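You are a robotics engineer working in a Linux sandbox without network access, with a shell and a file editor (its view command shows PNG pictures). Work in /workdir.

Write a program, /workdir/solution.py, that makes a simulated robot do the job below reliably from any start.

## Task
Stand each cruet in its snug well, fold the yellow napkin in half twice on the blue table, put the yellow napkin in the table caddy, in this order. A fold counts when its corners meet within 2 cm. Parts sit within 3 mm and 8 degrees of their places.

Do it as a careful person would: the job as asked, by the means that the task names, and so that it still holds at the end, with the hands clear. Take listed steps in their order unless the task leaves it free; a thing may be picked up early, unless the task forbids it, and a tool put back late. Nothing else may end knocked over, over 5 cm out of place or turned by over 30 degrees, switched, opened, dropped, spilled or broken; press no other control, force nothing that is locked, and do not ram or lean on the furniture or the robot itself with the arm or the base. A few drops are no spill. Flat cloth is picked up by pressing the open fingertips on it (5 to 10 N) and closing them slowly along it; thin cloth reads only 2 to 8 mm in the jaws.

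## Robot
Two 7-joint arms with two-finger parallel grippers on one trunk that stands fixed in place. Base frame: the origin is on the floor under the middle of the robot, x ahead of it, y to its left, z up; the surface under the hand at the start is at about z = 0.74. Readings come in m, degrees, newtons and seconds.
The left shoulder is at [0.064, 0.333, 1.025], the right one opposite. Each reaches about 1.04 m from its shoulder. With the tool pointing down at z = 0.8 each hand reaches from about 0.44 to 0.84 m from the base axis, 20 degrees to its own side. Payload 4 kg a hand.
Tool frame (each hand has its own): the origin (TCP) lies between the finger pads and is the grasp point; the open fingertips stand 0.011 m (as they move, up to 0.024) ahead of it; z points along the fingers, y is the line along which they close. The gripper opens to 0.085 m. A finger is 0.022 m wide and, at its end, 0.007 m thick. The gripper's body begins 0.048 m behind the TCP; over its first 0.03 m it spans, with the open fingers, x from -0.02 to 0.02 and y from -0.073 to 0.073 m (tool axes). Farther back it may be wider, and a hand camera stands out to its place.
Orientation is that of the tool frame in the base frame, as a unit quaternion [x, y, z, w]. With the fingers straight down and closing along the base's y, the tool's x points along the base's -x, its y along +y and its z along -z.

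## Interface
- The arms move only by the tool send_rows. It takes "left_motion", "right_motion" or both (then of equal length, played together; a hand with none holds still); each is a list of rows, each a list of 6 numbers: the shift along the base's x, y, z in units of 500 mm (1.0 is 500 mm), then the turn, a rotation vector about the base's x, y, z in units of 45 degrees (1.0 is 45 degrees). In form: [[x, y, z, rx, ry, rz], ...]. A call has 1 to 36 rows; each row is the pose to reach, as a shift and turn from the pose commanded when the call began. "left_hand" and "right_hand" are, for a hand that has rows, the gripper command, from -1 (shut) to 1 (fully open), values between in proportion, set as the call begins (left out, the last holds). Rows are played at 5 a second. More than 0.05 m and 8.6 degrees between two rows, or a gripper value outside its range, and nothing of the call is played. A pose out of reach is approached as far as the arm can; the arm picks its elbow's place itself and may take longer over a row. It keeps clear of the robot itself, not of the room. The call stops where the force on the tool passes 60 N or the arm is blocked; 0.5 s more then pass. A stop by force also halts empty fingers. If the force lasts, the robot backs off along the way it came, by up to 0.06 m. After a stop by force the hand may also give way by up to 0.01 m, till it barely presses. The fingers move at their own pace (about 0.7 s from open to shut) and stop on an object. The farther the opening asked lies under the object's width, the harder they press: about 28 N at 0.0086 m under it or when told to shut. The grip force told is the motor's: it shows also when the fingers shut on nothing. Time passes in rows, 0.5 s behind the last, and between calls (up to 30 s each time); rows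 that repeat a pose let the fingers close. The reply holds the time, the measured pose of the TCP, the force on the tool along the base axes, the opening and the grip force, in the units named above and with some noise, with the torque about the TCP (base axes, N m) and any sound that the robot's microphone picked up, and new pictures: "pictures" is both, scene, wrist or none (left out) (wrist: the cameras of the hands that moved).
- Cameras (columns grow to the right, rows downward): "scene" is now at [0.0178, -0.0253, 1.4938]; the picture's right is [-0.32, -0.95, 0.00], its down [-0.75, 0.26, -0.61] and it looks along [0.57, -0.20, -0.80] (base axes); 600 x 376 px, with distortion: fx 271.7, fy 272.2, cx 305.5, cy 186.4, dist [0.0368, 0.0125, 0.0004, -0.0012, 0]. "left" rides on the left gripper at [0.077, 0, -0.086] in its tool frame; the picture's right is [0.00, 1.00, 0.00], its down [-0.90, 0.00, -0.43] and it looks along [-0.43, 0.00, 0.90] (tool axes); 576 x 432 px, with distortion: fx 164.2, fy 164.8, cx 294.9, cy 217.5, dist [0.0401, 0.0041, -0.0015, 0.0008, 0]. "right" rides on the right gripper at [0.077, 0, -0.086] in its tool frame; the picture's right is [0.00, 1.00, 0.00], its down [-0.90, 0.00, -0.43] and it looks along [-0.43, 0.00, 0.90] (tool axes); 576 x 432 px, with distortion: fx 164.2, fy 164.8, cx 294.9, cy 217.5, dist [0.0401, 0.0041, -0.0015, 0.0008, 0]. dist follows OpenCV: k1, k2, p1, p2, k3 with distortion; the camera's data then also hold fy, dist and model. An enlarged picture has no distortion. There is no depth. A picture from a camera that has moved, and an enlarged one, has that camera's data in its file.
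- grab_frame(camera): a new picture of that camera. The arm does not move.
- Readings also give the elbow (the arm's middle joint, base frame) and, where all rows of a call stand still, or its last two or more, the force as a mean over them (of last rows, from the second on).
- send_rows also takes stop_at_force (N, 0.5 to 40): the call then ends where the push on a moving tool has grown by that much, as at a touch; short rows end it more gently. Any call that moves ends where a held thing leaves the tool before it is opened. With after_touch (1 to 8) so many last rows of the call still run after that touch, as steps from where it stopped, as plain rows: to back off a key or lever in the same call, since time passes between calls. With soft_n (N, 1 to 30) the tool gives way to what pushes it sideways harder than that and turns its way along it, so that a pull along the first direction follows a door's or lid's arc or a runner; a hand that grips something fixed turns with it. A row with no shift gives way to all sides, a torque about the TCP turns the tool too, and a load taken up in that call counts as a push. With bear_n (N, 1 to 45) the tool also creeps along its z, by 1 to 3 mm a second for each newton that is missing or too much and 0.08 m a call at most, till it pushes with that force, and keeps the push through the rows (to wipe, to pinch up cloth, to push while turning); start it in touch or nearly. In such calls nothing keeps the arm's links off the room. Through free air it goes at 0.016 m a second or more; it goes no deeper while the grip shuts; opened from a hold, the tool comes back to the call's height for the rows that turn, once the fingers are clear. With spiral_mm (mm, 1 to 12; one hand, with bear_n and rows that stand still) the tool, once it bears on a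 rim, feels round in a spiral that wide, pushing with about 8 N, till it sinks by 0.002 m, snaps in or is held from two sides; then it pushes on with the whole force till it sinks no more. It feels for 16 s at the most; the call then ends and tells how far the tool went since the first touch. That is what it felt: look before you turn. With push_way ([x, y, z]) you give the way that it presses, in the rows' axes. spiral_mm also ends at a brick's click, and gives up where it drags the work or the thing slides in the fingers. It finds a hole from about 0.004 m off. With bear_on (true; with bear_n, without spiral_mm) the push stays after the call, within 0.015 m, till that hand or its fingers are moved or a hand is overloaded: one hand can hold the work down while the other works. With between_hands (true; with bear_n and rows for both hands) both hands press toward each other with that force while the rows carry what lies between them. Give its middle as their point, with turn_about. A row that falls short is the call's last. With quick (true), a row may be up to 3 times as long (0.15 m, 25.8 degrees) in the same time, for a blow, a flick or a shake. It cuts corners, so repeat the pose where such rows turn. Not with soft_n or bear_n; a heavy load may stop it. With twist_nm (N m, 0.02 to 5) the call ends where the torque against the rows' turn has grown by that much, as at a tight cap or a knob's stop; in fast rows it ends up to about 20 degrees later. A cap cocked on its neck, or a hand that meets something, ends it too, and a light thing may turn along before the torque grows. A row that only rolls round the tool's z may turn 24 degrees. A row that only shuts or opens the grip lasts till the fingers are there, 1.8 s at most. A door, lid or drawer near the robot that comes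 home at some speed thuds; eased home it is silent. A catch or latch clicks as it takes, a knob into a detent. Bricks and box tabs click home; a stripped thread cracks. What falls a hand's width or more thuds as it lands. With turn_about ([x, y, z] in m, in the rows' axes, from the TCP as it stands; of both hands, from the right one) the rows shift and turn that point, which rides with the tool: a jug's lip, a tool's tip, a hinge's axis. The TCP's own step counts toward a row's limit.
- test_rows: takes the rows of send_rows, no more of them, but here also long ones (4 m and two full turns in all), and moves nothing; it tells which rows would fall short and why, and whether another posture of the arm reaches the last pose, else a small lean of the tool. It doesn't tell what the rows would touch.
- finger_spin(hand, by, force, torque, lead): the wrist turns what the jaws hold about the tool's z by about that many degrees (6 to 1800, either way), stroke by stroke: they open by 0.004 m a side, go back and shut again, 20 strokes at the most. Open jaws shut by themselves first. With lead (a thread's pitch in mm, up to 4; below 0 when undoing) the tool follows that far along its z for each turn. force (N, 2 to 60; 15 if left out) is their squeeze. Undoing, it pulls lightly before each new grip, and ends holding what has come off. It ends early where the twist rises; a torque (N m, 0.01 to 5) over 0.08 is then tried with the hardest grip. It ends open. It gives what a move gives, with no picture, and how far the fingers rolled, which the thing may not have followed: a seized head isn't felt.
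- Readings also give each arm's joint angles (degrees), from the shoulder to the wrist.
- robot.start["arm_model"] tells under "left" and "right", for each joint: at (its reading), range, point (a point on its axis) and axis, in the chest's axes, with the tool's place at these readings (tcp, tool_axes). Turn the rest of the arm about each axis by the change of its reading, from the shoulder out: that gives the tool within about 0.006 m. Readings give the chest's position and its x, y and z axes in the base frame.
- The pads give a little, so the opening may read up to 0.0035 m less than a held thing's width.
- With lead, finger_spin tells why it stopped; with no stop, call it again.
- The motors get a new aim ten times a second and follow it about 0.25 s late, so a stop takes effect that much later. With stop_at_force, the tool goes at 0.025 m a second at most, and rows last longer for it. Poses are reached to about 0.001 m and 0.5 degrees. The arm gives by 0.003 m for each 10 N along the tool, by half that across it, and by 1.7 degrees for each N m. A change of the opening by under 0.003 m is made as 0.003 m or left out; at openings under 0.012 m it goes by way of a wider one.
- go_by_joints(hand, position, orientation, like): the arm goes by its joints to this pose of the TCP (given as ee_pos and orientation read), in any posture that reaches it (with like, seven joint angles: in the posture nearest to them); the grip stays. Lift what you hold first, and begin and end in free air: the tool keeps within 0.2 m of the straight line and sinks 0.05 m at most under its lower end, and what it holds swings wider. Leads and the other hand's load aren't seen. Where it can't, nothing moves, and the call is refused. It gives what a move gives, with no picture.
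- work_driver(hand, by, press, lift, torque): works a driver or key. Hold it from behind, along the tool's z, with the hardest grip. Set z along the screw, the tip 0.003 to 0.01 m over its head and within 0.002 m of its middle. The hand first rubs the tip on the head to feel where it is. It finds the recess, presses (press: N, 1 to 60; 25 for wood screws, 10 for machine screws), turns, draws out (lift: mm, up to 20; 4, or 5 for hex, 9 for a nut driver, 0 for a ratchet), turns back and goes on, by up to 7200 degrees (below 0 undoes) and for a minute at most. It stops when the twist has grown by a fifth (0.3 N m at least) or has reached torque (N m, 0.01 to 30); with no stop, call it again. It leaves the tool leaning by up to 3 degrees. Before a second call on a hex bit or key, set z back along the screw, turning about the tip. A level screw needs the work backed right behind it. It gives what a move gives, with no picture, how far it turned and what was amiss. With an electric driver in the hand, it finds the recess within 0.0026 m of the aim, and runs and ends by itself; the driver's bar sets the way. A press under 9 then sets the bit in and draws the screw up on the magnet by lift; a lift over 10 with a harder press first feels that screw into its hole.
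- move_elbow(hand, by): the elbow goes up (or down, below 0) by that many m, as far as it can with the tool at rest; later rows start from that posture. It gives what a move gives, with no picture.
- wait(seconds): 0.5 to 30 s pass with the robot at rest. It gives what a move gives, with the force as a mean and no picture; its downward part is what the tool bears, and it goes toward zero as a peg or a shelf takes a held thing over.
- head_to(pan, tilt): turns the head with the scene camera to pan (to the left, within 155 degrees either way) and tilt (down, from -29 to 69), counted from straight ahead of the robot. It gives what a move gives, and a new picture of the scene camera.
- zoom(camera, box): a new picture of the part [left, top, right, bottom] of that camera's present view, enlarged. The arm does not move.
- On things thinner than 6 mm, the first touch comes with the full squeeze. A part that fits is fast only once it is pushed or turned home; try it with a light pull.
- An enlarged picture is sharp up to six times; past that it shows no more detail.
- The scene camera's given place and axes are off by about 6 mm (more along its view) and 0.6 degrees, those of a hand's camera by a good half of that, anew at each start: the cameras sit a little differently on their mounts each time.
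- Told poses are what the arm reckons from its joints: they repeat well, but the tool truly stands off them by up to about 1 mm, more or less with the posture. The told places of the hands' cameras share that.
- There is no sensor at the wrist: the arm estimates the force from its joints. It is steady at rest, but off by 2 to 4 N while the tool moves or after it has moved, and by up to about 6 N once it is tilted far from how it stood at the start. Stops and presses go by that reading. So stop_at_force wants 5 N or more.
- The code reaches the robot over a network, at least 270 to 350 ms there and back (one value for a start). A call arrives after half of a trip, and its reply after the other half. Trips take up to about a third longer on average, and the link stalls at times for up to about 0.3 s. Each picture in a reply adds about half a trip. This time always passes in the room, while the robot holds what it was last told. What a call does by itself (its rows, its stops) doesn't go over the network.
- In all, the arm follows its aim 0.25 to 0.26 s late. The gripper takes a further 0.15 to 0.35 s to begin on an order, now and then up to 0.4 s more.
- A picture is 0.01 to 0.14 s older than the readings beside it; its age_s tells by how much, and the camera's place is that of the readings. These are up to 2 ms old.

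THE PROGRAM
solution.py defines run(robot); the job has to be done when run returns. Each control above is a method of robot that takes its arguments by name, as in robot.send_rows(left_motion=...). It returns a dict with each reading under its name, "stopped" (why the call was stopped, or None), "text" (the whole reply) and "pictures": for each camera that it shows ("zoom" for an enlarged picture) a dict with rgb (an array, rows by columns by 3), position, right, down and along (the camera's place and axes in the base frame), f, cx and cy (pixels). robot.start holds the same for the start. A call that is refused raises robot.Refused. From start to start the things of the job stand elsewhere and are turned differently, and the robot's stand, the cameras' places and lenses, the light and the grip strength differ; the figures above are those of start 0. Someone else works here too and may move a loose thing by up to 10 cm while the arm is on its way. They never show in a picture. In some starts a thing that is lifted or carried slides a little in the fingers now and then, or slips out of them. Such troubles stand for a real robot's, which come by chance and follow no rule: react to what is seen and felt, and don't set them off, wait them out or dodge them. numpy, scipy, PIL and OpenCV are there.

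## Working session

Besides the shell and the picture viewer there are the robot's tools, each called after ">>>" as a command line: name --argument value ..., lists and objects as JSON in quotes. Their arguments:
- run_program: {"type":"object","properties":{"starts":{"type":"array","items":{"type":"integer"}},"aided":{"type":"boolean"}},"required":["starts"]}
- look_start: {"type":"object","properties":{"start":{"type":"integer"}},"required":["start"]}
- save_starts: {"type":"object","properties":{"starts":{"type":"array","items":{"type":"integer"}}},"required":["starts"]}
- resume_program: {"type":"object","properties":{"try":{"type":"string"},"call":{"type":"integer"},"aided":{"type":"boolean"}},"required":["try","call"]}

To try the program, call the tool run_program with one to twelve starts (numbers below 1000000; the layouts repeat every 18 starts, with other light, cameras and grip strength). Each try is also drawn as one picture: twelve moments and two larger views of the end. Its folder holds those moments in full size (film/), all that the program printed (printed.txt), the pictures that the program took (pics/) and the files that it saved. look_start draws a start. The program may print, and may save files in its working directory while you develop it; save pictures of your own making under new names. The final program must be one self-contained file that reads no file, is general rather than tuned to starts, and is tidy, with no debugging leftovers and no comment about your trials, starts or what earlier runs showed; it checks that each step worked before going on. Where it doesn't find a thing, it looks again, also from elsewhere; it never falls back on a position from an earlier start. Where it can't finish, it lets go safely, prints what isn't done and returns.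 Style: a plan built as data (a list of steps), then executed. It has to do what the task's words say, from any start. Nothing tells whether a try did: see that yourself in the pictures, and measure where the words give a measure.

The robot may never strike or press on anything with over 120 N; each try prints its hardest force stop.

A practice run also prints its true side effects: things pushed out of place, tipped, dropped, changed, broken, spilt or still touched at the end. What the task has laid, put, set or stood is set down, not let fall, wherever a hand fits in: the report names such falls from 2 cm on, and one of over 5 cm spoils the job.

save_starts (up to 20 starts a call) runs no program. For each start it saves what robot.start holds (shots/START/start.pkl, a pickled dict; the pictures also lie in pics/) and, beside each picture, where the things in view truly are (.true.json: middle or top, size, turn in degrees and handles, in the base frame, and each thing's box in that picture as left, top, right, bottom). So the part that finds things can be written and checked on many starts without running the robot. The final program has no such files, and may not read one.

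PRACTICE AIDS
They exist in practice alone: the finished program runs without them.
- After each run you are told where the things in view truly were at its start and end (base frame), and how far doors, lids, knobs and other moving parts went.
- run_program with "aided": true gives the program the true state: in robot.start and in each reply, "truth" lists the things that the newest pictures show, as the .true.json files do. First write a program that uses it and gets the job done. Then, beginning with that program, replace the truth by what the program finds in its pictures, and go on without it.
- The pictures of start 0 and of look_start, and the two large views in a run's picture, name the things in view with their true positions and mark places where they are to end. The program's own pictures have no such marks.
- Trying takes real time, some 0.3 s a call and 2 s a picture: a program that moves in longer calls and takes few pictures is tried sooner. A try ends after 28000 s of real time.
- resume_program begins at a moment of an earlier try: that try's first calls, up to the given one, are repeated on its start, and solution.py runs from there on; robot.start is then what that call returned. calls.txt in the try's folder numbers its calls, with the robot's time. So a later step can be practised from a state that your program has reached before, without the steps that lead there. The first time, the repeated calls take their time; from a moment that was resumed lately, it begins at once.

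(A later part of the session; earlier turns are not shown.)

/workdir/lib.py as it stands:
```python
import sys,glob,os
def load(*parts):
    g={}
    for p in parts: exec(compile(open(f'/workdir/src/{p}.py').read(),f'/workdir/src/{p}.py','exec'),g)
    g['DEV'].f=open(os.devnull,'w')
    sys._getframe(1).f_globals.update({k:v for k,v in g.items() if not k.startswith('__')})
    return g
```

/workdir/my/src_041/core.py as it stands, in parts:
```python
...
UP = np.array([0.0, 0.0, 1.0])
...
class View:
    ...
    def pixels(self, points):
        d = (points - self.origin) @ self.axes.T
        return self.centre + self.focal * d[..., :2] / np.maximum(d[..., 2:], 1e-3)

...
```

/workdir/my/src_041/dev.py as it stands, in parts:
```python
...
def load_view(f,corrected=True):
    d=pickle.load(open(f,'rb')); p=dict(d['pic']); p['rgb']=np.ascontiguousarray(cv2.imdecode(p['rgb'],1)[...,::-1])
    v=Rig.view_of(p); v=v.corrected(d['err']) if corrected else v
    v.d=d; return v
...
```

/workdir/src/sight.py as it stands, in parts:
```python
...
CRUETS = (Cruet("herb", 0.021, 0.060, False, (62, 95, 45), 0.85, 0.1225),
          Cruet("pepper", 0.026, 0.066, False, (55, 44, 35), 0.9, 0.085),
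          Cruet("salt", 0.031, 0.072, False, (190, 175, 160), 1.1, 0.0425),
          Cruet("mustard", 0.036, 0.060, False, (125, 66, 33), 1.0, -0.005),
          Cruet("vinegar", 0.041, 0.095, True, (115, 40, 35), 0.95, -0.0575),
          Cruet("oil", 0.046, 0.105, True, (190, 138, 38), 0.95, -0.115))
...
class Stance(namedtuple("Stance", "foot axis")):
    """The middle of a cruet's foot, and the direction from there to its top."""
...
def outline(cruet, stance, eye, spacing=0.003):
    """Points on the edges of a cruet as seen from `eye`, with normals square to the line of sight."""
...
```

```bash
cd /workdir && sed -n 405,500p src/cloth.py; grep -n "^R" runs/043_start420/log.txt | tail -32 | cut -c1-260
```

```text
# ---------------------------------------------------------------- putting the napkin in the caddy

def bay(job):
    """The place of the middle of the caddy's open compartment."""
    return job.edge.place(job.caddy.point(0, BAY_ACROSS, 0))


def update_caddy(job, view, partial=False):
    """Find the caddy in a hand camera's picture; returns how far it has moved, as far as that view can tell."""
    caddy, score = spot_caddy(view, Chart.around(job.caddy, 0.32, 0.002), job.caddy.yaw + np.arange(-21, 22, 1.5))
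    DEV.log("R caddy", np.array(caddy) - job.caddy, round(score, 2))  #dbg
    moved = norm(np.array(caddy[:2]) - job.caddy[:2])
    if not partial and score < (0.3 if moved < 0.05 else 0.45):
        raise Failure("the caddy is not in sight")
    if score < (0.6 if moved < 0.05 or partial else 0.45):
        return 0.0
    job.caddy = caddy
    return moved


def plan_laying(job, hold):
    """The stages that lay the napkin in the caddy: squarely in its middle, as far as reach and cruets allow."""
    arm, spheres, posts, options = job.rig.arms["left"], hand_spheres(0.022), job.posts(), []
    yaw, aside = job.caddy.yaw - job.edge.yaw, SIDE / 4 + CORNER_GRASP.hands["left"][0]
    for side, along, across, dip in product((0, 90, 180, 270), (0, -0.04, 0.04), (0, -0.014), (20, 32, 44)):
        angle = wrap(yaw + side)
        middle = bay(job) + toward(yaw) * along + toward(yaw + 90) * across
        end = middle - toward(angle) * SIDE / 4 + toward(angle + 90) * aside
        stages = hold.laying(end, angle, CADDY_FLOOR - TABLE_Z, dip)
        poses = [stage["left"] for stage in stages] + [withdrawn(stages[-1]["left"], 0.04, 0.02)]
        overreach = max(0, max(arm.stretch(pose) for pose in poses) - WRIST_REACH)
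        room = min(clearance(pose, spheres, posts) for pose in poses)
        if overreach < 0.025 and room > 0.002:
            cost = 3e-5 * abs(angle) + 1e-4 * dip + 0.05 * abs(along) + 0.2 * abs(across) + 0.5 * overreach
            options.append((cost - min(room, 0.015), stages))
            DEV.options[id(stages)] = (round(angle), along, across, dip, round(room, 3), round(overreach, 3))  #dbg
    for _, stages in sorted(options, key=lambda option: option[0]):
        if arm.solve(stages[-1]["left"]) is not None:
            DEV.log("R option", DEV.options[id(stages)]); DEV.chosen = DEV.options[id(stages)]  #dbg
            return stages
    raise Failure("the hand has no free way into the caddy")


def put_in_caddy(job):
    """Take the napkin where its four corners meet, so that they stay together, and trail it into the caddy."""
    find_caddy(job)
    job.lane = min(job.lane + 0.08, view_napkin(job).room()[1] - SIDE / 4 - 0.03)
    napkin = bring_to_edge(job, CORNER_GRASP.overhang, 0.075)
    DEV.tag = "f3"  #dbg
    hold = take_overhang(job, napkin, CORNER_GRASP)
    high = hold.length + 0.135
    hold.lead(*(hold.within_reach(hold.place + INWARD * 0.07, height, dip=20) for height in (0.16, high)), step=0.015)
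    for _ in range(4):
        hold.lead(hold.within_reach(bay(job) - INWARD * 0.06, high, dip=20), step=0.025, hold=3)
        DEV.tag = "over"  #dbg
        if update_caddy(job, job.rig.look("left", at_height(job.caddy, CADDY_TOP), 0.3)) > 0.03:
            continue
        stages = plan_laying(job, hold)
        hold.lead(stages[0], step=0.02, hold=3)
        if update_caddy(job, job.rig.look("left", at_height(job.caddy, CADDY_TOP), 0.3), partial=True) < 0.012:
            hold.lead(*stages[1:], step=0.012, hold=2)
            DEV.snap(job, "laid")  #dbg
            hold.release(0.022, 0.04, 0.02)
            return
    raise Failure("the caddy does not stay in its place")


def check_caddy(job):
    """See that the napkin lies within the caddy's open compartment, and slide it in if it rests on the rim."""
    for _ in range(3):
        DEV.tag = "incaddy"  #dbg
        view = view_from_above(job, bay(job)[1])
        update_caddy(job, view)
        napkin = Napkin(view, job.edge, bay(job)[1], 0.014)
        axes = toward(job.caddy.yaw - job.edge.yaw + np.array([0, 90]))
        low, high = np.percentile((napkin.chart.places[napkin.white] - bay(job)) @ axes.T, (0.5, 99.5), 0)
        DEV.folded(job, napkin); DEV.log("R bay", DEV.mm(low), DEV.mm(high))  #dbg
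        if np.all(np.maximum(-low, high) < BAY_SIZE / 2 + 0.004):
            return
        if norm(low + high) > 0.18 or max(high - low) > 0.23:
            break
        points = job.edge.point([bay(job) + (low + high) / 2 @ axes, bay(job)], 0.011)
        press_and_lead(job, [{"left": pose} for pose in fingertip_poses(job, "left", points)], 0.0)
    raise Failure("the napkin does not lie within the caddy")
498:R lower [[24, -141], [38, -478]] true [[25, -142, 1], [239, -154, 150], [240, -479, 150], [32, -464, 18]]
500:R hold [0.0015, 0.0015]
502:R laid [[3, -139, 1], [18, -141, 24], [37, -466, 25], [38, -465, 9]]
509:R fold [354, 170] c1-c0 [9, -1, 1] c2-c3 [-4, -2, 2]
519:R edge [0, 352] [[17, -256], [10, -384]] [[18, -236], [8, -404]] true [[350, -221, 1], [348, -231, 2], [19, -236, 5], [22, -240, 2]]
527:R edge [316, 314] [[-19, -251], [-24, -376]] [[-19, -231], [-29, -396]] true [[312, -206, 1], [310, -215, 2], [-22, -230, -3], [-18, -234, -7]]
533:R bare 0
540:R taken [0.0019, 0.0019] [[-19, -231], [-29, -396]] true [[312, -206, 1], [310, -215, 2], [-13, -233, 26], [-12, -240, 22]]
542:R hold [0.0019, 0.0019]
544:R hold [0.0019, 0.0019]
546:R hang [[-33, -223, 45], [-16, -231, 48], [-43, -235, 381], [-45, -242, 378]]
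548:R hold [0.0019, 0.0019]
550:R lower [[53, -213], [52, -387]] true [[55, -213, 2], [57, -223, 1], [245, -235, 156], [245, -242, 153]]
552:R hold [0.0019, 0.0019]
554:R laid [[49, -215, 2], [51, -226, 1], [52, -220, 31], [52, -227, 27]]
561:R fold [180, 177] c1-c0 [2, -10, 0] c2-c3 [1, 5, 1] c3-c0 [-5, -7, 1] spread 10
569:R edge [0, 213] [[42, -236], [36, -367]] [[44, -216], [35, -387]] true [[49, -215, 1], [51, -225, 1], [45, -217, 3], [44, -222, 2]]
577:R edge [147, 147] [[-26, -171], [-26, -296]] [[-27, -151], [-30, -316]] true [[-23, -149, -3], [-20, -159, -5], [-27, -151, -1], [-27, -157, -4]]
583:R bare 0
590:R taken [0.0031] [[-27, -151], [-30, -316]] true [[-16, -151, 28], [-14, -163, 23], [-20, -152, 34], [-22, -158, 29]]
592:R hold [0.0031]
594:R hold [0.0031]
596:R hold [0.0031]
598:R caddy [ 0.002 -0.002  0.   ] 1.25
599:R option (13, 0, 0, 20, 0.1, 0)
601:R hold [0.0031]
603:R caddy [0.    0.002 0.   ] 0.85
605:R hold [0.0031]
607:R laid [[173, 145, 35], [182, 144, 30], [183, 155, 55], [180, 150, 51]]
614:R caddy [-0.002  0.     0.   ] 1.18
615:R fold [178, 171] c1-c0 [7, -10, -6] c2-c3 [3, 5, 5] c3-c0 [-2, -1, 16] spread 31
616:R bay [-80, -83] [92, 79]
```

```bash
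cd /workdir && cat nv.py | head -30; python - <<'E'
from lib import *
g=load('core','dev','sight','seen','cruets')
fs=['runs/043_start421/v077_salt_near.pkl','runs/043_start421/v079_salt_open.pkl']+sorted(glob.glob('runs/043_start421/v*herb_near.pkl'))+sorted(glob.glob('runs/043_start420/v*laid.pkl'))[-1:]+sorted(glob.glob('runs/043_start420/v*incaddy.pkl'))+sorted(glob.glob('runs/043_start420/v*over.pkl'))[-1:]
ims=[]
for f in fs:
    v=load_view(f); im=np.ascontiguousarray(v.rgb[...,::-1])
    if 'salt' in f:
        c=CRUETS[2]
        for p in v.pixels(outline(c,Stance(np.array([0.6582,-0.6321,0.7467]),UP),v.origin,0.002)[0]): cv2.circle(im,tuple(p.round().astype(int)),1,(0,255,0),-1)
    ims.append(cv2.resize(im,(576,432)))
cv2.imwrite('my/a.png',np.vstack([np.hstack(ims[:3]),np.hstack(ims[3:6])]))
E
```

```text
import sys,glob,re,cv2,numpy as np
# usage: nv.py runglob tagregex W cols  (napkin charts)
fs=[f for d in sorted(glob.glob(f'runs/{sys.argv[1]}'),key=lambda d:(d[:8],int(re.findall(r'start(\d+)',d)[0]))) for f in sorted(glob.glob(d+'/n*.jpg')) if re.search(sys.argv[2],f.split('/')[-1][:-4])]
W=int(sys.argv[3]); cols=int(sys.argv[4]); rows=[]
for f in fs:
    im=cv2.imread(f)[80:,130:-130]; im=cv2.resize(im,(W,W*8//9),interpolation=cv2.INTER_AREA); cv2.putText(im,f.split('start')[1][:-4],(3,12),0,0.42,(0,255,0),1); rows.append(im)
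while len(rows)%cols: rows.append(rows[0]*0)
cv2.imwrite('my/a.png',np.vstack([np.hstack(rows[i:i+cols]) for i in range(0,len(rows),cols)])); print(len(fs))
```

View /workdir/my/a.png

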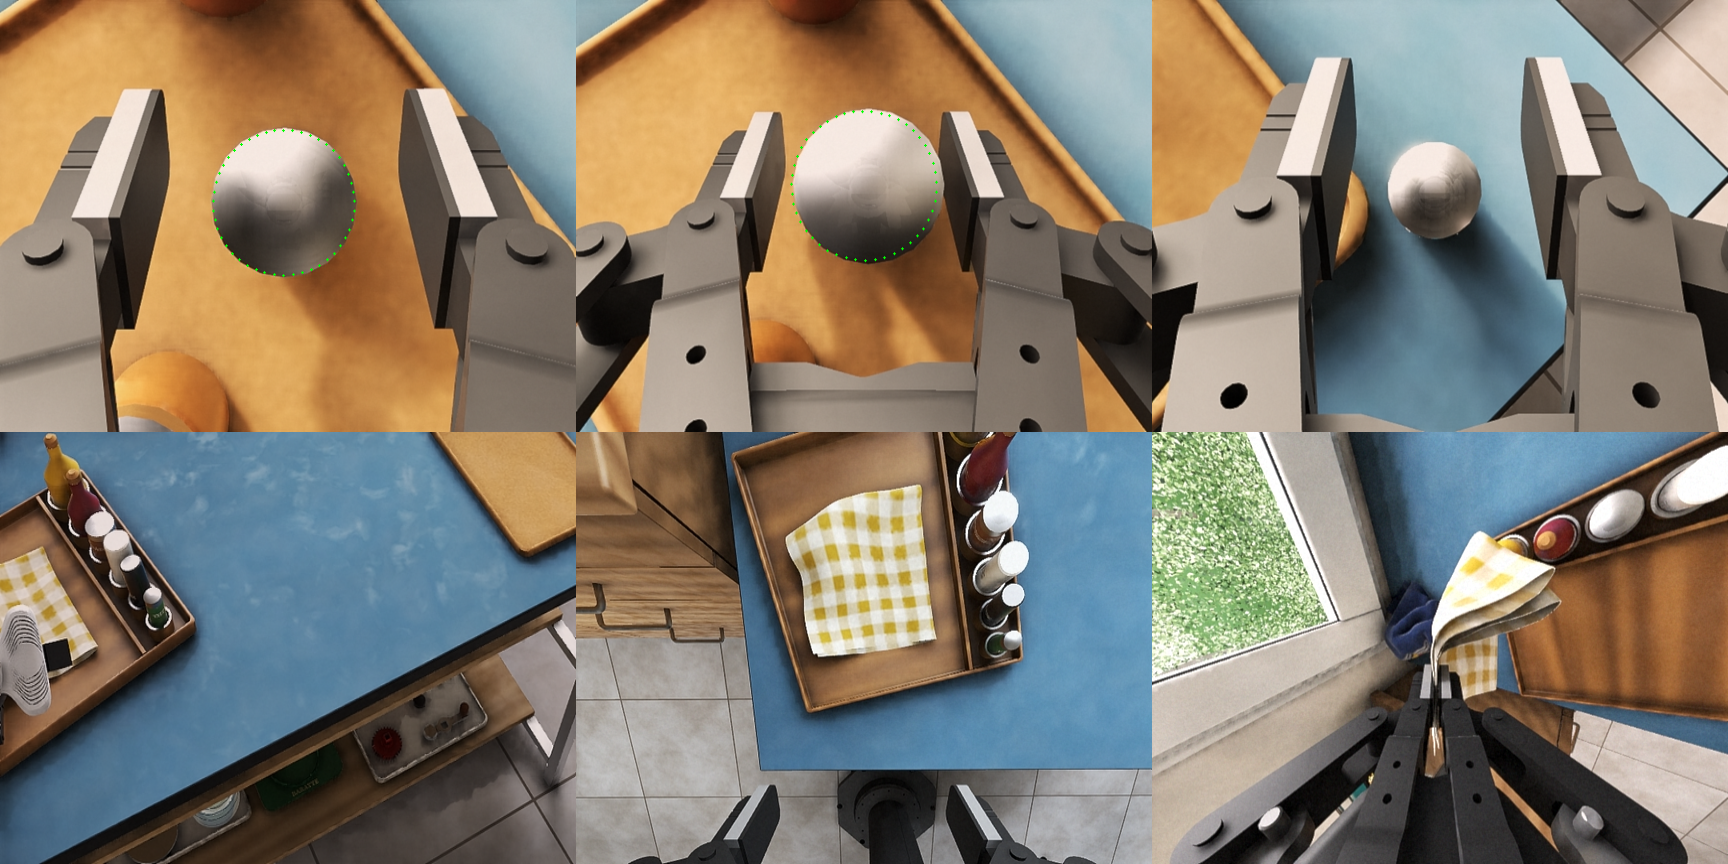

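```bash
cd /workdir && sed -n 1,404p src/cloth.py
```

```text
# ---------------------------------------------------------------- sliding the napkin on the table

BEST_LEAN = -4.5
PRESS = dict(bear_n=6, push_way=[0, 0, -1])


def view_from_above(job, middle):
    park(job, "left")
    target = job.edge.point((0.21, middle))
    job.rig.swing("right", viewpoint(target, 0.38, job.edge.yaw, 11))
    return job.rig.look("right", target, 0.27)


def view_napkin(job):
    """The napkin as the right hand's camera sees it from above: in its lane, or else to either side of it."""
    for middle in job.lane + np.array([0, 0.25, -0.25]):
        view = view_from_above(job, middle)
        job.edge = fit_edge(view, job.edge, middle) or job.edge
        with suppress(Failure):
            return Napkin(view, job.edge, middle)
    raise Failure("the napkin is not in sight")


def find_napkin(job):
    """Find the table's edge, the napkin, and the lane between the other things in which to fold it."""
    job.edge = job.edge or near_edge(job.table)
    DEV.tag = "find"  #dbg
    job.lane = job.edge.place(job.table.mean(0))[1]
    with suppress(Failure):
        job.lane = Napkin(view_table(job), job.edge, job.lane).middle[1]
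    right, left = view_napkin(job).room()
    job.lane = float(np.clip((right + left) / 2, left - SIDE / 2 - 0.035, left - SIDE / 2 - 0.012))
    DEV.log("R lane", job.edge, right, left, job.lane)  #dbg
    job.rig.turn_head(job.edge.point((0.15, job.lane)))


def lead(job, *stages, **options):
    """Lead the hands through stages, each a pose for every hand, and check that they got there."""
    rig = job.rig
    stopped = rig.follow({hand: [stage[hand] for stage in stages] for hand in stages[0]}, **options)
    if not stopped and 0.003 < max(norm(rig.pose(hand)[0] - p) for hand, (p, _) in stages[-1].items()) < 0.015:
        stopped = go(job, stages[-1], **options)
    for hand, pose in stages[-1].items():
        if not rig.arrived(hand, pose, 0.008):
            raise Failure(f"the {hand} hand did not get to its place: {stopped or 'out of reach'}")


def go(job, stage, **options):
    """Lead the hands toward one stage; returns why the robot stopped, if it did."""
    return job.rig.follow({hand: [pose] for hand, pose in stage.items()}, **options)


def stay(job, hands, **options):
    return go(job, {hand: job.rig.pose(hand) for hand in hands}, **options)


def shifted(poses, by):
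    return {hand: (p + by, r) for hand, (p, r) in poses.items()}


def rise(job, hands):
    go(job, {hand: raised(job.rig.pose(hand), FREE_Z) for hand in hands}, hold=0)


def hover(job, poses):
    """Bring these hands over their poses, and the other one out of the way."""
    park(job, *(hand for hand in HANDS if hand not in poses))
    for hand in HANDS[::-1]:
        if hand in poses and not job.rig.swing(hand, raised(poses[hand], FREE_Z)):
            raise Failure(f"the {hand} hand does not get over the napkin")


def pressing(point, yaw, tilt=0, gap=0.0):
    """The pose in which the fingertips just touch `point` from above."""
    turn = tool(yaw, tilt)
    return point + UP * 0.011 * np.sin(np.radians(tilt)) - turn.apply(UP * tip_reach(gap)), turn


def press_and_lead(job, stages, gap):
    """Press the fingertips on the napkin in the first stage, and slide it through the others."""
    rig, start = job.rig, stages[0]
    hover(job, start)
    lead(job, shifted(start, UP * 0.03), start, grip=gap, hold=2)
    stay(job, start, hold=4, **PRESS)
    sunk = {hand: UP * (rig.pose(hand)[0] - start[hand][0])[2] for hand in start}
    rig.follow({hand: [(stage[hand][0] + sunk[hand], stage[hand][1]) for stage in stages[1:]] for hand in start},
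               step=0.011, hold=0, **PRESS)
    rise(job, start)


def fingertip_poses(job, hand, points, gap=0.0):
    """Poses for pressing on these points in turn, as upright as the reach allows and clear of the cruets."""
    arm, spheres, posts, options = job.rig.arms[hand], hand_spheres(gap), job.posts(), []
    for turn in (0, 15, -15, 30, -30, 45, -45):
        yaw = arm.bearing(points[0]) + turn
        for tilt in range(0, 56, 2):
            poses = [pressing(point, yaw, tilt, gap) for point in points]
            if all(arm.stretch(raised(pose, z)) < WRIST_REACH - 0.01 for pose in poses for z in (TABLE_Z, FREE_Z)):
                room = min(clearance(pose, spheres, posts) for pose in poses)
                options.append((min(room, 0.015) - abs(turn) * 1e-5, room, poses))
                break
    _, room, poses = max(options, key=lambda option: option[0], default=(0, -1.0, None))
    DEV.log("R tips", hand, round(room, 3))  #dbg
    if room < 0:
        raise Failure(f"the {hand} hand has no free way to the napkin")
    return poses


def drag(job, ways):
    """Drag points of the napkin with shut fingertips; `ways` gives each hand its places."""
    poses = {hand: fingertip_poses(job, hand, job.edge.point(places, 0.004)) for hand, places in ways.items()}
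    press_and_lead(job, [dict(zip(poses, stage)) for stage in zip(*poses.values())], 0.0)


def slide(job, way):
    """Shift and turn the whole napkin under the right hand's open fingertips, through (place, angle)."""
    press_and_lead(job, [{"right": pressing(job.edge.point(place, 0.004), job.edge.yaw + angle, gap=FULL_GAP)}
                         for place, angle in way], FULL_GAP)


def stretch_diagonal(job, napkin):
    """Hold the near left corner and draw the far right one away, which opens the folds and undoes a shear."""
    corners = napkin.near_corners()
    angle = side_of(corners)[1]
    inward, right = toward(angle), toward(angle - 90)
    held = corners[0] + 0.025 * (inward + right)
    far = napkin.tip(angle - 45) - 0.02 * inward - 0.035 * right
    length = max(0.393, norm(far - held) + 0.008 + 0.003 * min(napkin.lean() - BEST_LEAN, 5))
    DEV.log("R stretch", DEV.mm(held), DEV.mm(far), DEV.mm([norm(far - held), length]))  #dbg
    drag(job, {"left": [held, held], "right": [far, held + length * toward(angle - 44)]})


def draw_back(job, napkin):
    """Draw what hangs over the edge back onto the table; cloth can be pulled but not pushed."""
    depth = min(0.24, napkin.outline[:, 0].max() - 0.07)
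    row = napkin.outline[np.abs(napkin.outline[:, 0] - depth) < 0.02, 1]
    ends = (row.max() - 0.04, row.min() + 0.04)
    drag(job, {hand: [(depth, along), (depth + 0.045, along)] for hand, along in zip(HANDS, ends)})


def draw_near(job, napkin):
    """Draw the crumpled napkin into its lane by its near left corner, and only then toward the table's edge."""
    along, lane = napkin.tip(135)[1] - 0.07, job.lane + SIDE / 2 - 0.07
    inward = napkin.near_side(along) + 0.014
    drag(job, {"right": [(inward, along), (inward, lane), (0.055, lane)]})


def draw_corners(job, corners, goal):
    """Draw both near corners to a line along the table's edge, at `goal` inward from it."""
    across, span = unit(corners[0] - corners[1]), min(norm(corners[0] - corners[1]) + 0.004, SIDE) / 2 - 0.025
    inward = np.array([across[1], -across[0]])
    drag(job, {hand: [corner + 0.04 * inward - side * 0.025 * across, (goal + 0.04, job.lane + side * span)]
               for hand, corner, side in zip(HANDS, corners, (1, -1))})


def spread_napkin(job, overhang):
    """Draw the napkin out square, with its near side straight and a little over the table's edge.

    What hangs over the edge droops and looks too short, so the last pull is measured on the table.
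    """
    pulled, stretches, droop = False, 0, -0.011
    for _ in range(12):
        DEV.tag = "spread"  #dbg
        napkin = view_napkin(job)
        corners = napkin.near_corners()
        nearest, farthest = corners[:, 0].min(), corners[:, 0].max()
        DEV.log("R spread", round(napkin.lean(), 1), DEV.corners(job, corners))  #dbg
        staged = farthest < 0.05 and farthest - nearest < 0.03 and abs(corners[:, 1].mean() - job.lane) < 0.025
        if pulled and nearest > -0.04 and farthest < droop:
            return napkin
        if nearest + farthest < -0.01 or pulled and nearest < -0.008:
            draw_back(job, napkin)
            pulled, droop = False, 0.005
        elif staged and (not stretches or napkin.lean() > BEST_LEAN + 2 and stretches < 3):
            stretch_diagonal(job, napkin)
            pulled, stretches = False, stretches + 1
        elif corners[0][0] > 0.11:
            draw_near(job, napkin)
        else:
            pulled = staged and nearest > -0.008
            draw_corners(job, corners, -overhang if pulled else 0.015)
    raise Failure("the napkin's near side does not come to lie along the table's edge")


def turn_strip(job):
    """Turn the once folded napkin clockwise until one of its ends faces the robot."""
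    DEV.tag = "turn"  #dbg
    napkin = view_napkin(job)
    if abs(np.sin(np.radians(napkin.angle))) < 0.3:
        return
    angle, way = (napkin.angle - 20) % 180 - 70, []
    for share in np.linspace(0, 1, 7):
        turned = np.radians(90 * share)
        clear = 0.01 + SIDE / 2 * np.sin(turned) + SIDE / 4 * np.cos(turned) if share else 0
        place = (max(napkin.middle[0], clear), napkin.middle[1] + (job.lane - napkin.middle[1]) * share)
        way.append((place, angle + (-90 - angle) * share))
    slide(job, way)


def bring_to_edge(job, overhang, press_at):
    """Slide the folded napkin until its near side lies square to the table's edge and hangs over it.

    What hangs over is in shade, so the last pull is measured on the table and checked at the far side.
    """
    far_side = None
    for _ in range(6):
        DEV.tag = "edge"  #dbg
        napkin = view_napkin(job)
        corners = napkin.near_corners()
        ends = np.array([(napkin.near_side(along), along) for along in corners[:, 1] + [-0.02, 0.02]])
        DEV.log("R edge", DEV.mm([far_side or 0, napkin.outline[:, 0].max()]), DEV.mm(ends), DEV.corners(job, corners))  #dbg
        if far_side and abs(napkin.outline[:, 0].max() - far_side) < 0.008 and ends[:, 0].max() < 0.004:
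            return napkin
        middle, angle = side_of(ends)
        far_side = ((napkin.outline - middle) @ toward(angle)).max() - overhang if ends[:, 0].min() > 0.004 else None
        goal = -overhang if far_side else 0.02
        slide(job, [(middle + toward(angle) * press_at, angle), ((goal + press_at, job.lane), 0)])
    raise Failure("the napkin does not come to lie at the table's edge")


# ---------------------------------------------------------------- holding and folding the napkin

LANDING = 0.035

# Each hand's distance from its corner and its yaw; the napkin's overhang; how far it then hangs down, and in which way.
Grasp = namedtuple("Grasp", "hands overhang length slant")
Fold = namedtuple("Fold", "grasp width allowance skew largest")
FIRST_FOLD = Fold(Grasp({"left": (-0.0225, -20), "right": (0.0225, 32)}, 0.019, SIDE, 0),
                  width=SIDE - 0.002, allowance=(-0.007, 0.007), skew=3.0, largest=(0.378, 0.19))
SECOND_FOLD = Fold(Grasp({"left": (-0.03, -35), "right": (0.0225, 45)}, 0.025, SIDE, 0),
                   width=0.0, allowance=(-0.012, -0.005), skew=0.0, largest=(0.205, 0.195))
CORNER_GRASP = Grasp({"left": (-0.042, -18)}, 0.031, 0.205, -35)


def facing(tip, yaw, gap):
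    """The pose in which the fingers stand one above the other, and the lower one ends at `tip`."""
    turn = tool(yaw, 55, 270)
    return tip - turn.apply([0, gap / 2, tip_reach(gap)]), turn


def withdrawn(pose, back, lift):
    return pose[0] - at_height(pose[1].apply(UP), 0) * back + UP * lift, pose[1]


class Hold:
    """Hands that hold one side of the napkin, and move as one with that side.

    A stage tells where the held part of that side is: its place, its height, and how it is turned and tipped forward.
    """

    def __init__(self, job, grasp, poses, place, height):
        self.job, self.length, self.slant, self.place = job, grasp.length, grasp.slant, place
        start, back = job.edge.point(place, height), Rotation.from_euler("z", -job.edge.yaw, degrees=True)
        self.grips = {hand: (back.apply(p - start), back * r) for hand, (p, r) in poses.items()}

    def widen(self, by):
        self.grips = {hand: (p + heading(90) * np.sign(p[1]) * by / 2, r) for hand, (p, r) in self.grips.items()}

    def at(self, place, height, angle=0, dip=0):
        turn = Rotation.from_euler("ZYZ", [self.job.edge.yaw + angle + self.slant, dip, -self.slant], degrees=True)
        origin = self.job.edge.point(place, height)
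        return {hand: (origin + turn.apply(p), turn * r) for hand, (p, r) in self.grips.items()}

    def within_reach(self, place, height, angle=0, dip=0):
        """The stage, tipped forward as far as asked or else as the arms' reach allows."""
        stages = [self.at(place, height, angle, less) for less in np.arange(dip, -21, -5)]
        stretches = [max(self.job.rig.arms[hand].stretch(pose) for hand, pose in stage.items()) for stage in stages]
        return stages[np.maximum(stretches, WRIST_REACH - 0.01).argmin()]

    def laying(self, end, angle, floor=0.0, dip=20):
        """Stages that trail the hanging napkin out flat, turned by `angle`, until the held part is at `end`."""
        hanging = self.length + np.array([(0.005, 0.045), (0, -0.01), (-0.06, -0.02)])
        return [self.within_reach(end + toward(angle + self.slant) * ahead, floor + height, angle, dip)
                for ahead, height in (*hanging, (0.025, 0.06), (0, 0.02))]

    def firm(self, least=0.0007):
        return [least < self.job.rig.gap(hand) < 0.009 for hand in self.grips]

    def lead(self, *stages, **options):
        lead(self.job, *stages, **options)
        DEV.log("R hold", [self.job.rig.gap(hand) for hand in self.grips])  #dbg
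        if not all(self.firm()):
            raise Failure("the napkin slipped out of the fingers")

    def release(self, gap=0.016, back=0.043, lift=0.006):
        stay(self.job, self.grips, grip=max(gap, *map(self.job.rig.gap, self.grips)))
        self.job.hold = None
        go(self.job, {hand: withdrawn(self.job.rig.pose(hand), back, lift) for hand in self.grips}, step=0.01, hold=0)
        rise(self.job, self.grips)

    def lay_back(self):
        """Lay the napkin down in its lane as it lay before, and let go."""
        rig, stages = self.job.rig, self.laying(np.array([0.04, self.place[1]]), 0)
        for stage in [{hand: raised(rig.pose(hand), p[2]) for hand, (p, _) in stages[0].items()}] + stages:
            for _ in range(3):
                if not any(self.firm()) or not go(self.job, stage, step=0.02, hold=0):
                    break
        self.release(0.022)


def view_lane(job):
    DEV.tag += "H"  #dbg
    return job.rig.look("scene", job.edge.point((0.15, job.lane)), 0.3)


def align_head(job, napkin):
    """The table's edge as the head camera sees it, shifted so that its places agree with the hand camera's."""
    view = view_lane(job)
    edge = fit_edge(view, job.edge, job.lane) or job.edge
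    along = (Napkin(view, edge, job.lane, depth=0.11).near_corners() - napkin.near_corners())[0, 1]
    job.head_edge = Edge(*edge.point((0, along))[:2], edge.yaw)


def has_moved(job, napkin):
    """Whether the head camera now sees the table's blue where the napkin lay."""
    rgb, seen = job.head_edge.chart(job.lane).draw(view_lane(job), TABLE_Z)
    inner = cv2.erode(napkin.mask.astype(np.uint8), disc(0.014 / napkin.chart.cell)) > 0
    DEV.log("R bare", (inner & seen & (blueness(rgb) > 0.15)).sum())  #dbg
    return (inner & seen & (blueness(rgb) > 0.15)).sum() * napkin.chart.cell ** 2 > 0.001


def take_overhang(job, napkin, grasp):
    """Take the overhanging side by its faces, next to its corners.

    The lower fingers lift it from below and then stand still while the jaws shut, so that the layers do not shift.
    """
    rig, edge, corners, height = job.rig, job.edge, napkin.near_corners(), 0.009
    places = {hand: np.array([0.002 - 0.011 * abs(np.sin(np.radians(yaw))), corner[1] + inset])
              for corner, (hand, (inset, yaw)) in zip(corners, grasp.hands.items())}

    def fingers(back, height, gap=0.06):
        return {hand: facing(edge.point(places[hand] - toward(yaw) * back, height), edge.yaw + yaw, gap)
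                for hand, (_, yaw) in grasp.hands.items()}

    align_head(job, napkin)
    hover(job, fingers(0.052, -0.028))
    lead(job, fingers(0.052, -0.028), grip=0.06, step=0.035)
    if has_moved(job, napkin):
        raise Failure("the napkin no longer lies where it lay")
    place = np.array([0.0025 - grasp.overhang, corners[:, 1].mean() if len(places) == 2 else places["left"][1]])
    job.hold = Hold(job, grasp, fingers(0, height, 0), place, height)
    for back in (0.0095, 0.0135):
        lead(job, fingers(back, -0.028), step=0.012, stop_at_force=10)
        if not go(job, fingers(back, 0.003), step=0.008, hold=0, stop_at_force=10):
            break
    else:
        raise Failure("a finger catches under the table's edge")
    lead(job, fingers(0, height), step=0.008)
    for gap in (0.04, 0.02, 0.0):
        paths = {hand: [rig.pose(hand), pose] for hand, pose in fingers(0, height, gap).items()}
        rig.follow(paths, grip=gap, hold=0 if gap else 3)
    DEV.log("R taken", [rig.gap(hand) for hand in places], DEV.corners(job, napkin.near_corners()))  #dbg
    if not all(job.hold.firm(0.0011)):
        job.hold.release(0.04, lift=0.0)
        raise Failure("the napkin's side was not caught")
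    job.hold.lead(job.hold.at(place, 0.05), step=0.02, hold=0)
    return job.hold


def fold_over(job, napkin, fold):
    """Hang the napkin up by its near side, draw its far side onto the table, and lay the near side on it."""
    corners, lane = napkin.near_corners(), job.lane
    width = corners[0, 1] - corners[1, 1]
    hold = take_overhang(job, napkin, fold.grasp)
    wider = np.clip(fold.width - width, 0, 0.02)
    hold.widen(wider)
    hold.lead(hold.at((0.02, lane), 0.2, dip=15), hold.at((0.02, lane), 0.37, dip=25),
              hold.at((-0.06, lane), 0.37, dip=25), step=0.025, hold=2)
    DEV.snap(job, "hang")  #dbg
    hold.lead(hold.at((-0.05, lane), 0.14, dip=25), hold.at((LANDING + 0.2, lane), 0.14), step=0.02, hold=2)
    lying = Napkin(view_lane(job), job.head_edge, lane, depth=0.13)
    lower = lying.near_corners()
    DEV.log("R lower", DEV.corners(job, lower))  #dbg
    if abs(norm(lower[0] - lower[1]) - width - wider) > 0.04 or np.ptp(lower[:, 0]) > 0.045:
        raise Failure("the napkin's far side has not come to lie straight")
    inward = np.mean([lying.near_side(along) for along in np.linspace(lower[0, 1] - 0.02, lower[1, 1] + 0.02, 7)])
    goal = np.array([inward, lower[0, 1] - (width + wider) / 2]) + fold.allowance
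    hold.lead(*(hold.at(goal + INWARD * ahead, height, fold.skew)
                for ahead, height in ((0.15, 0.15), (0.04, 0.06), (0, 0.024), (0, 0.014))), step=0.013, hold=2)
    DEV.snap(job, "laid")  #dbg
    hold.release()


def fold_once(job):
    napkin = spread_napkin(job, FIRST_FOLD.grasp.overhang)
    DEV.tag = "f1"  #dbg
    fold_over(job, napkin, FIRST_FOLD)


def fold_again(job):
    napkin = bring_to_edge(job, SECOND_FOLD.grasp.overhang, 0.12)
    DEV.tag = "f2"  #dbg
    fold_over(job, napkin, SECOND_FOLD)


def check_fold(job, fold):
    """A fold whose corners do not meet shows as an outline that is too large."""
    DEV.tag = "done"  #dbg
    napkin = view_napkin(job)
    DEV.folded(job, napkin)  #dbg
    if napkin.length > fold.largest[0] or napkin.width > fold.largest[1]:
        raise Failure(f"the folded napkin measures {napkin.length * 1000:.0f} by {napkin.width * 1000:.0f} mm")
```

```bash
cd /workdir && for d in runs/043_* runs/040_*; do echo $(basename $d) $(grep "^R option" $d/log.txt | tail -1 | cut -c10-) $(grep "^R taken" $d/log.txt | tail -1 | cut -c9-16) $(grep "^R laid" $d/log.txt | tail -1 | cut -c8-) $(grep "^R fold" $d/log.txt | tail -1 | sed 's/c1-c0.*c3-c0//' | cut -c8-); done | cut -c1-220
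```

```text
043_start418 (-2, 0, 0, 20, 0.117, 0) [0.0029] [[127, 158, 50], [130, 153, 43], [122, 155, 58], [122, 151, 53]] [179, 175] [-2, -5, 0] spread 8
043_start419 (4, 0, 0, 20, 0.117, 0) [0.0032] [[133, 38, 49], [136, 33, 41], [130, 31, 53], [131, 31, 49]] [175, 174] [3, -5, 1] spread 7
043_start420 (13, 0, 0, 20, 0.1, 0) [0.0031] [[173, 145, 35], [182, 144, 30], [183, 155, 55], [180, 150, 51]] [178, 171] [-2, -1, 16] spread 31
043_start421
043_start422 (1, 0, 0, 20, 0.117, 0) [0.0032] [[117, 126, 49], [116, 117, 43], [116, 126, 54], [112, 120, 51]] [176, 174] [0, -5, 2] spread 11
043_start423 (-1, 0, 0, 20, 0.117, 0) [0.0032] [[125, 162, 50], [126, 152, 42], [126, 162, 54], [122, 160, 55]] [197, 175] [-1, 1, 2] spread 12
043_start424 (-6, 0, 0, 20, 0.117, 0) [0.0032] [[82, 76, 48], [80, 67, 42], [83, 74, 51], [77, 72, 51]] [175, 175] [-1, 0, 0] spread 10
043_start425 (3, 0, 0, 20, 0.1, 0) [0.0032] [[156, 68, 47], [157, 60, 40], [156, 62, 56], [151, 58, 49]] [177, 175] [-1, -7, 0] spread 8
043_start426 (-1, 0, 0, 20, 0.117, 0) [0.0033] [[66, 69, 46], [65, 61, 43], [62, 64, 53], [60, 59, 49]] [233, 201] [-2, -7, 1] spread 7
043_start427 (5, 0, 0, 20, 0.1, 0) [0.0032] [[166, 168, 47], [167, 162, 42], [165, 164, 51], [163, 162, 49]] [214, 195] [1, -4, 1] spread 8
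043_start428 (-9, 0, 0, 20, 0.117, 0) [0.0032] [[143, 95, 50], [141, 85, 44], [146, 97, 55], [141, 93, 52]] [176, 175] [2, -1, 1] spread 13
043_start429 (82, 0, 0, 20, 0.044, np.float64(0.0)) [0.0032] [[122, 19, 49], [130, 19, 42], [125, 15, 54], [129, 13, 51]] [177, 170] [5, -1, 1] spread 9
040_start396 (-1, 0, 0, 20, 0.117, 0) [0.0032] [[75, 119, 48], [75, 113, 42], [78, 114, 55], [72, 116, 50]] [177, 173] [0, -2, 1] spread 7
040_start397 (1, 0, 0, 20, 0.044, 0) [0.0032] [[180, 91, 49], [182, 84, 42], [176, 86, 55], [175, 84, 53]] [184, 180] [-1, -3, 1] spread 7
040_start398 (2, 0, 0, 20, 0.117, 0) [0.0028] [[116, 25, 48], [118, 19, 42], [113, 25, 56], [111, 21, 53]] [175, 174] [-2, -1, 0] spread 9
040_start400 (-4, 0, 0, 20, 0.117, 0) [0.0032] [[127, 160, 49], [127, 151, 43], [128, 159, 55], [123, 155, 51]] [177, 176] [1, -3, 1] spread 11
040_start401 (2, 0, 0, 20, 0.117, 0) [0.0032] [[145, 27, 50], [149, 23, 41], [143, 22, 54], [143, 22, 51]] [178, 176] [0, -3, 2] spread 9
040_start402 (3, 0, 0, 20, 0.1, 0) [0.0031] [[142, 146, 52], [151, 148, 40], [146, 145, 56], [147, 136, 45]] [182, 177] [10, -12, 1] spread 16
040_start403 (9, 0, 0, 20, 0.044, 0) [0.0036] [[184, 97, 52], [188, 92, 44], [190, 88, 57], [185, 89, 53]] [177, 176] [3, -6, 1] spread 9
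040_start404 (1, 0, 0, 20, 0.117, 0) [0.0032] [[121, 133, 49], [121, 123, 42], [120, 132, 56], [115, 125, 52]] [177, 175] [-1, -4, 1] spread 12
040_start405 (-2, 0, 0, 20, 0.117, 0) [0.0033] [[128, 159, 50], [128, 147, 42], [127, 158, 56], [121, 152, 55]] [177, 176] [-3, -2, 0] spread 11
040_start406 (-3, 0, 0, 20, 0.117, 0) [0.0031] [[82, 81, 45], [80, 71, 42], [83, 75, 53], [74, 71, 49]] [176, 174] [-2, -8, 4] spread 9
040_start408 (-1, 0, 0, 20, 0.117, 0) [0.0027] [[71, 51, 46], [70, 43, 42], [69, 51, 54], [64, 42, 50]] [239, 195] [-3, -6, 0] spread 9
040_start413 (3, 0, 0, 20, 0.117, 0) [0.0032] [[114, 27, 50], [116, 23, 44], [112, 26, 55], [111, 22, 52]] [176, 174] [4, -4, 1] spread 9
```

```bash
cd /workdir && python - <<'E'
from lib import *
g=load('core','dev','sight','seen','cruets')
ims=[]
for r in ('043_start420','043_start427','043_start425'):
  for f in sorted(glob.glob(f'runs/{r}/v*over.pkl'))[-2:]+sorted(glob.glob(f'runs/{r}/v*overlaid.pkl'))[-1:]:
    v=load_view(f); im=np.ascontiguousarray(v.rgb[...,::-1]); im=cv2.resize(im,(576,432)); cv2.putText(im,f[9:],(4,18),0,0.6,(0,255,0),2)
    ims.append(im)
cv2.imwrite('my/a.png',np.vstack([np.hstack(ims[i:i+3]) for i in (0,3,6)]))
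E
sed -n 584,616p runs/043_start420/log.txt | cut -c1-220; ls runs/043_start420/film
```

```text
398 send_rows t 1018.3 {'stop_at_force': 10} left [0.4331, -0.1866, 0.7471] F [-1.1, -1.9, 3.7] gap 0.0601 q [59, 64, -21, 102, 118, 62, -63] 
399 send_rows t 1020.4 {'stop_at_force': 10} left [0.4323, -0.1869, 0.7774] F [-2.5, -2.4, 2.3] gap 0.0601 q [59, 60, -22, 103, 115, 61, -60] 
400 send_rows t 1021.8 {} left [0.4415, -0.1896, 0.7835] F [-2.6, -2.2, 3.2] gap 0.0601 q [58, 60, -22, 102, 115, 61, -59] 
401 send_rows t 1023.5 {'left_hand': -0.05882352941176472} left [0.4328, -0.1866, 0.7778] F [-1.0, -2.4, 2.2] gap 0.04 q [59, 60, -22, 103, 115, 61, -60] 
402 send_rows t 1025.2 {'left_hand': -0.5294117647058824} left [0.426, -0.1855, 0.7701] F [-1.5, -3.3, 2.3] gap 0.0201 q [59, 61, -22, 103, 115, 62, -61] 
403 send_rows t 1027.4 {'left_hand': -1.0} left [0.4205, -0.183, 0.7645] F [-0.2, -3.5, 6.2] gap 0.0031 q [60, 62, -22, 104, 116, 64, -62] 
R taken [0.0031] [[-27, -151], [-30, -316]] true [[-16, -151, 28], [-14, -163, 23], [-20, -152, 34], [-22, -158, 29]]
404 send_rows t 1028.7 {} left [0.4196, -0.1825, 0.8022] F [-0.7, -2.1, 2.3] gap 0.0031 q [59, 57, -23, 105, 112, 62, -58] 
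R hold [0.0031]
405 send_rows t 1034.1 {} left [0.4937, -0.1852, 1.0917] F [0.1, -1.7, 1.5] gap 0.0031 q [43, 39, -40, 62, 58, 74, 27] 
R hold [0.0031]
406 send_rows t 1038.4 {} left [0.6572, 0.1031, 1.0917] F [-1.8, -2.0, 2.0] gap 0.0031 q [-6, 29, -50, 81, 47, 51, 56] 
R hold [0.0031]
407 zoom left over
R caddy [ 0.002 -0.002  0.   ] 1.25
R option (13, 0, 0, 20, 0.1, 0)
408 send_rows t 1043.7 {} left [0.8206, 0.0484, 1.0087] F [-1.9, -1.1, 3.5] gap 0.0031 q [15, 56, -37, 42, 56, 62, 53] 
R hold [0.0031]
409 zoom left over
R caddy [0.    0.002 0.   ] 0.85
410 send_rows t 1052.2 {} left [0.6265, 0.1262, 0.7806] F [-1.2, -1.1, 6.6] gap 0.0031 q [17, 48, -18, 108, 109, 30, -30] 
R hold [0.0031]
411 zoom scene overlaid
R laid [[173, 145, 35], [182, 144, 30], [183, 155, 55], [180, 150, 51]]
412 send_rows t 1054.3 {'left_hand': -0.48235294117647065} left [0.6252, 0.1267, 0.779] F [-0.4, -1.3, 2.8] gap 0.0223 q [17, 48, -18, 108, 108, 30, -29] 
413 send_rows t 1056.0 {} left [0.6018, 0.1255, 0.7992] F [0.6, -1.5, 1.7] gap 0.0223 q [18, 45, -18, 112, 106, 31, -29] 
414 send_rows t 1057.6 {} left [0.6015, 0.1262, 0.9306] F [-1.5, -1.8, 2.6] gap 0.0223 q [13, 30, -25, 106, 69, 33, 10] 
415 go_by_joints t 1064.2 {'hand': 'left'} left [0.3201, 0.4203, 1.1002] F [-0.4, -1.9, 2.0] gap 0.0223 q [-112, 16, -110, 100, 15, 86, -19] 
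416 go_by_joints t 1070.1 {'hand': 'right'} right [0.5189, 0.1007, 1.0138] F [0.0, -0.4, -0.1] gap 0.0849 q [36, 44, -28, 53, 28, 81, -59] 
417 zoom right incaddy
R caddy [-0.002  0.     0.   ] 1.18
R fold [178, 171] c1-c0 [7, -10, -6] c2-c3 [3, 5, 5] c3-c0 [-2, -1, 16] spread 31
R bay [-80, -83] [92, 79]
00_0s.png
01_39s.png
02_83s.png
03_134s.png
04_187s.png
05_234s.png
06_356s.png
07_444s.png
08_620s.png
09_829s.png
10_921s.png
11_1078s.png
```

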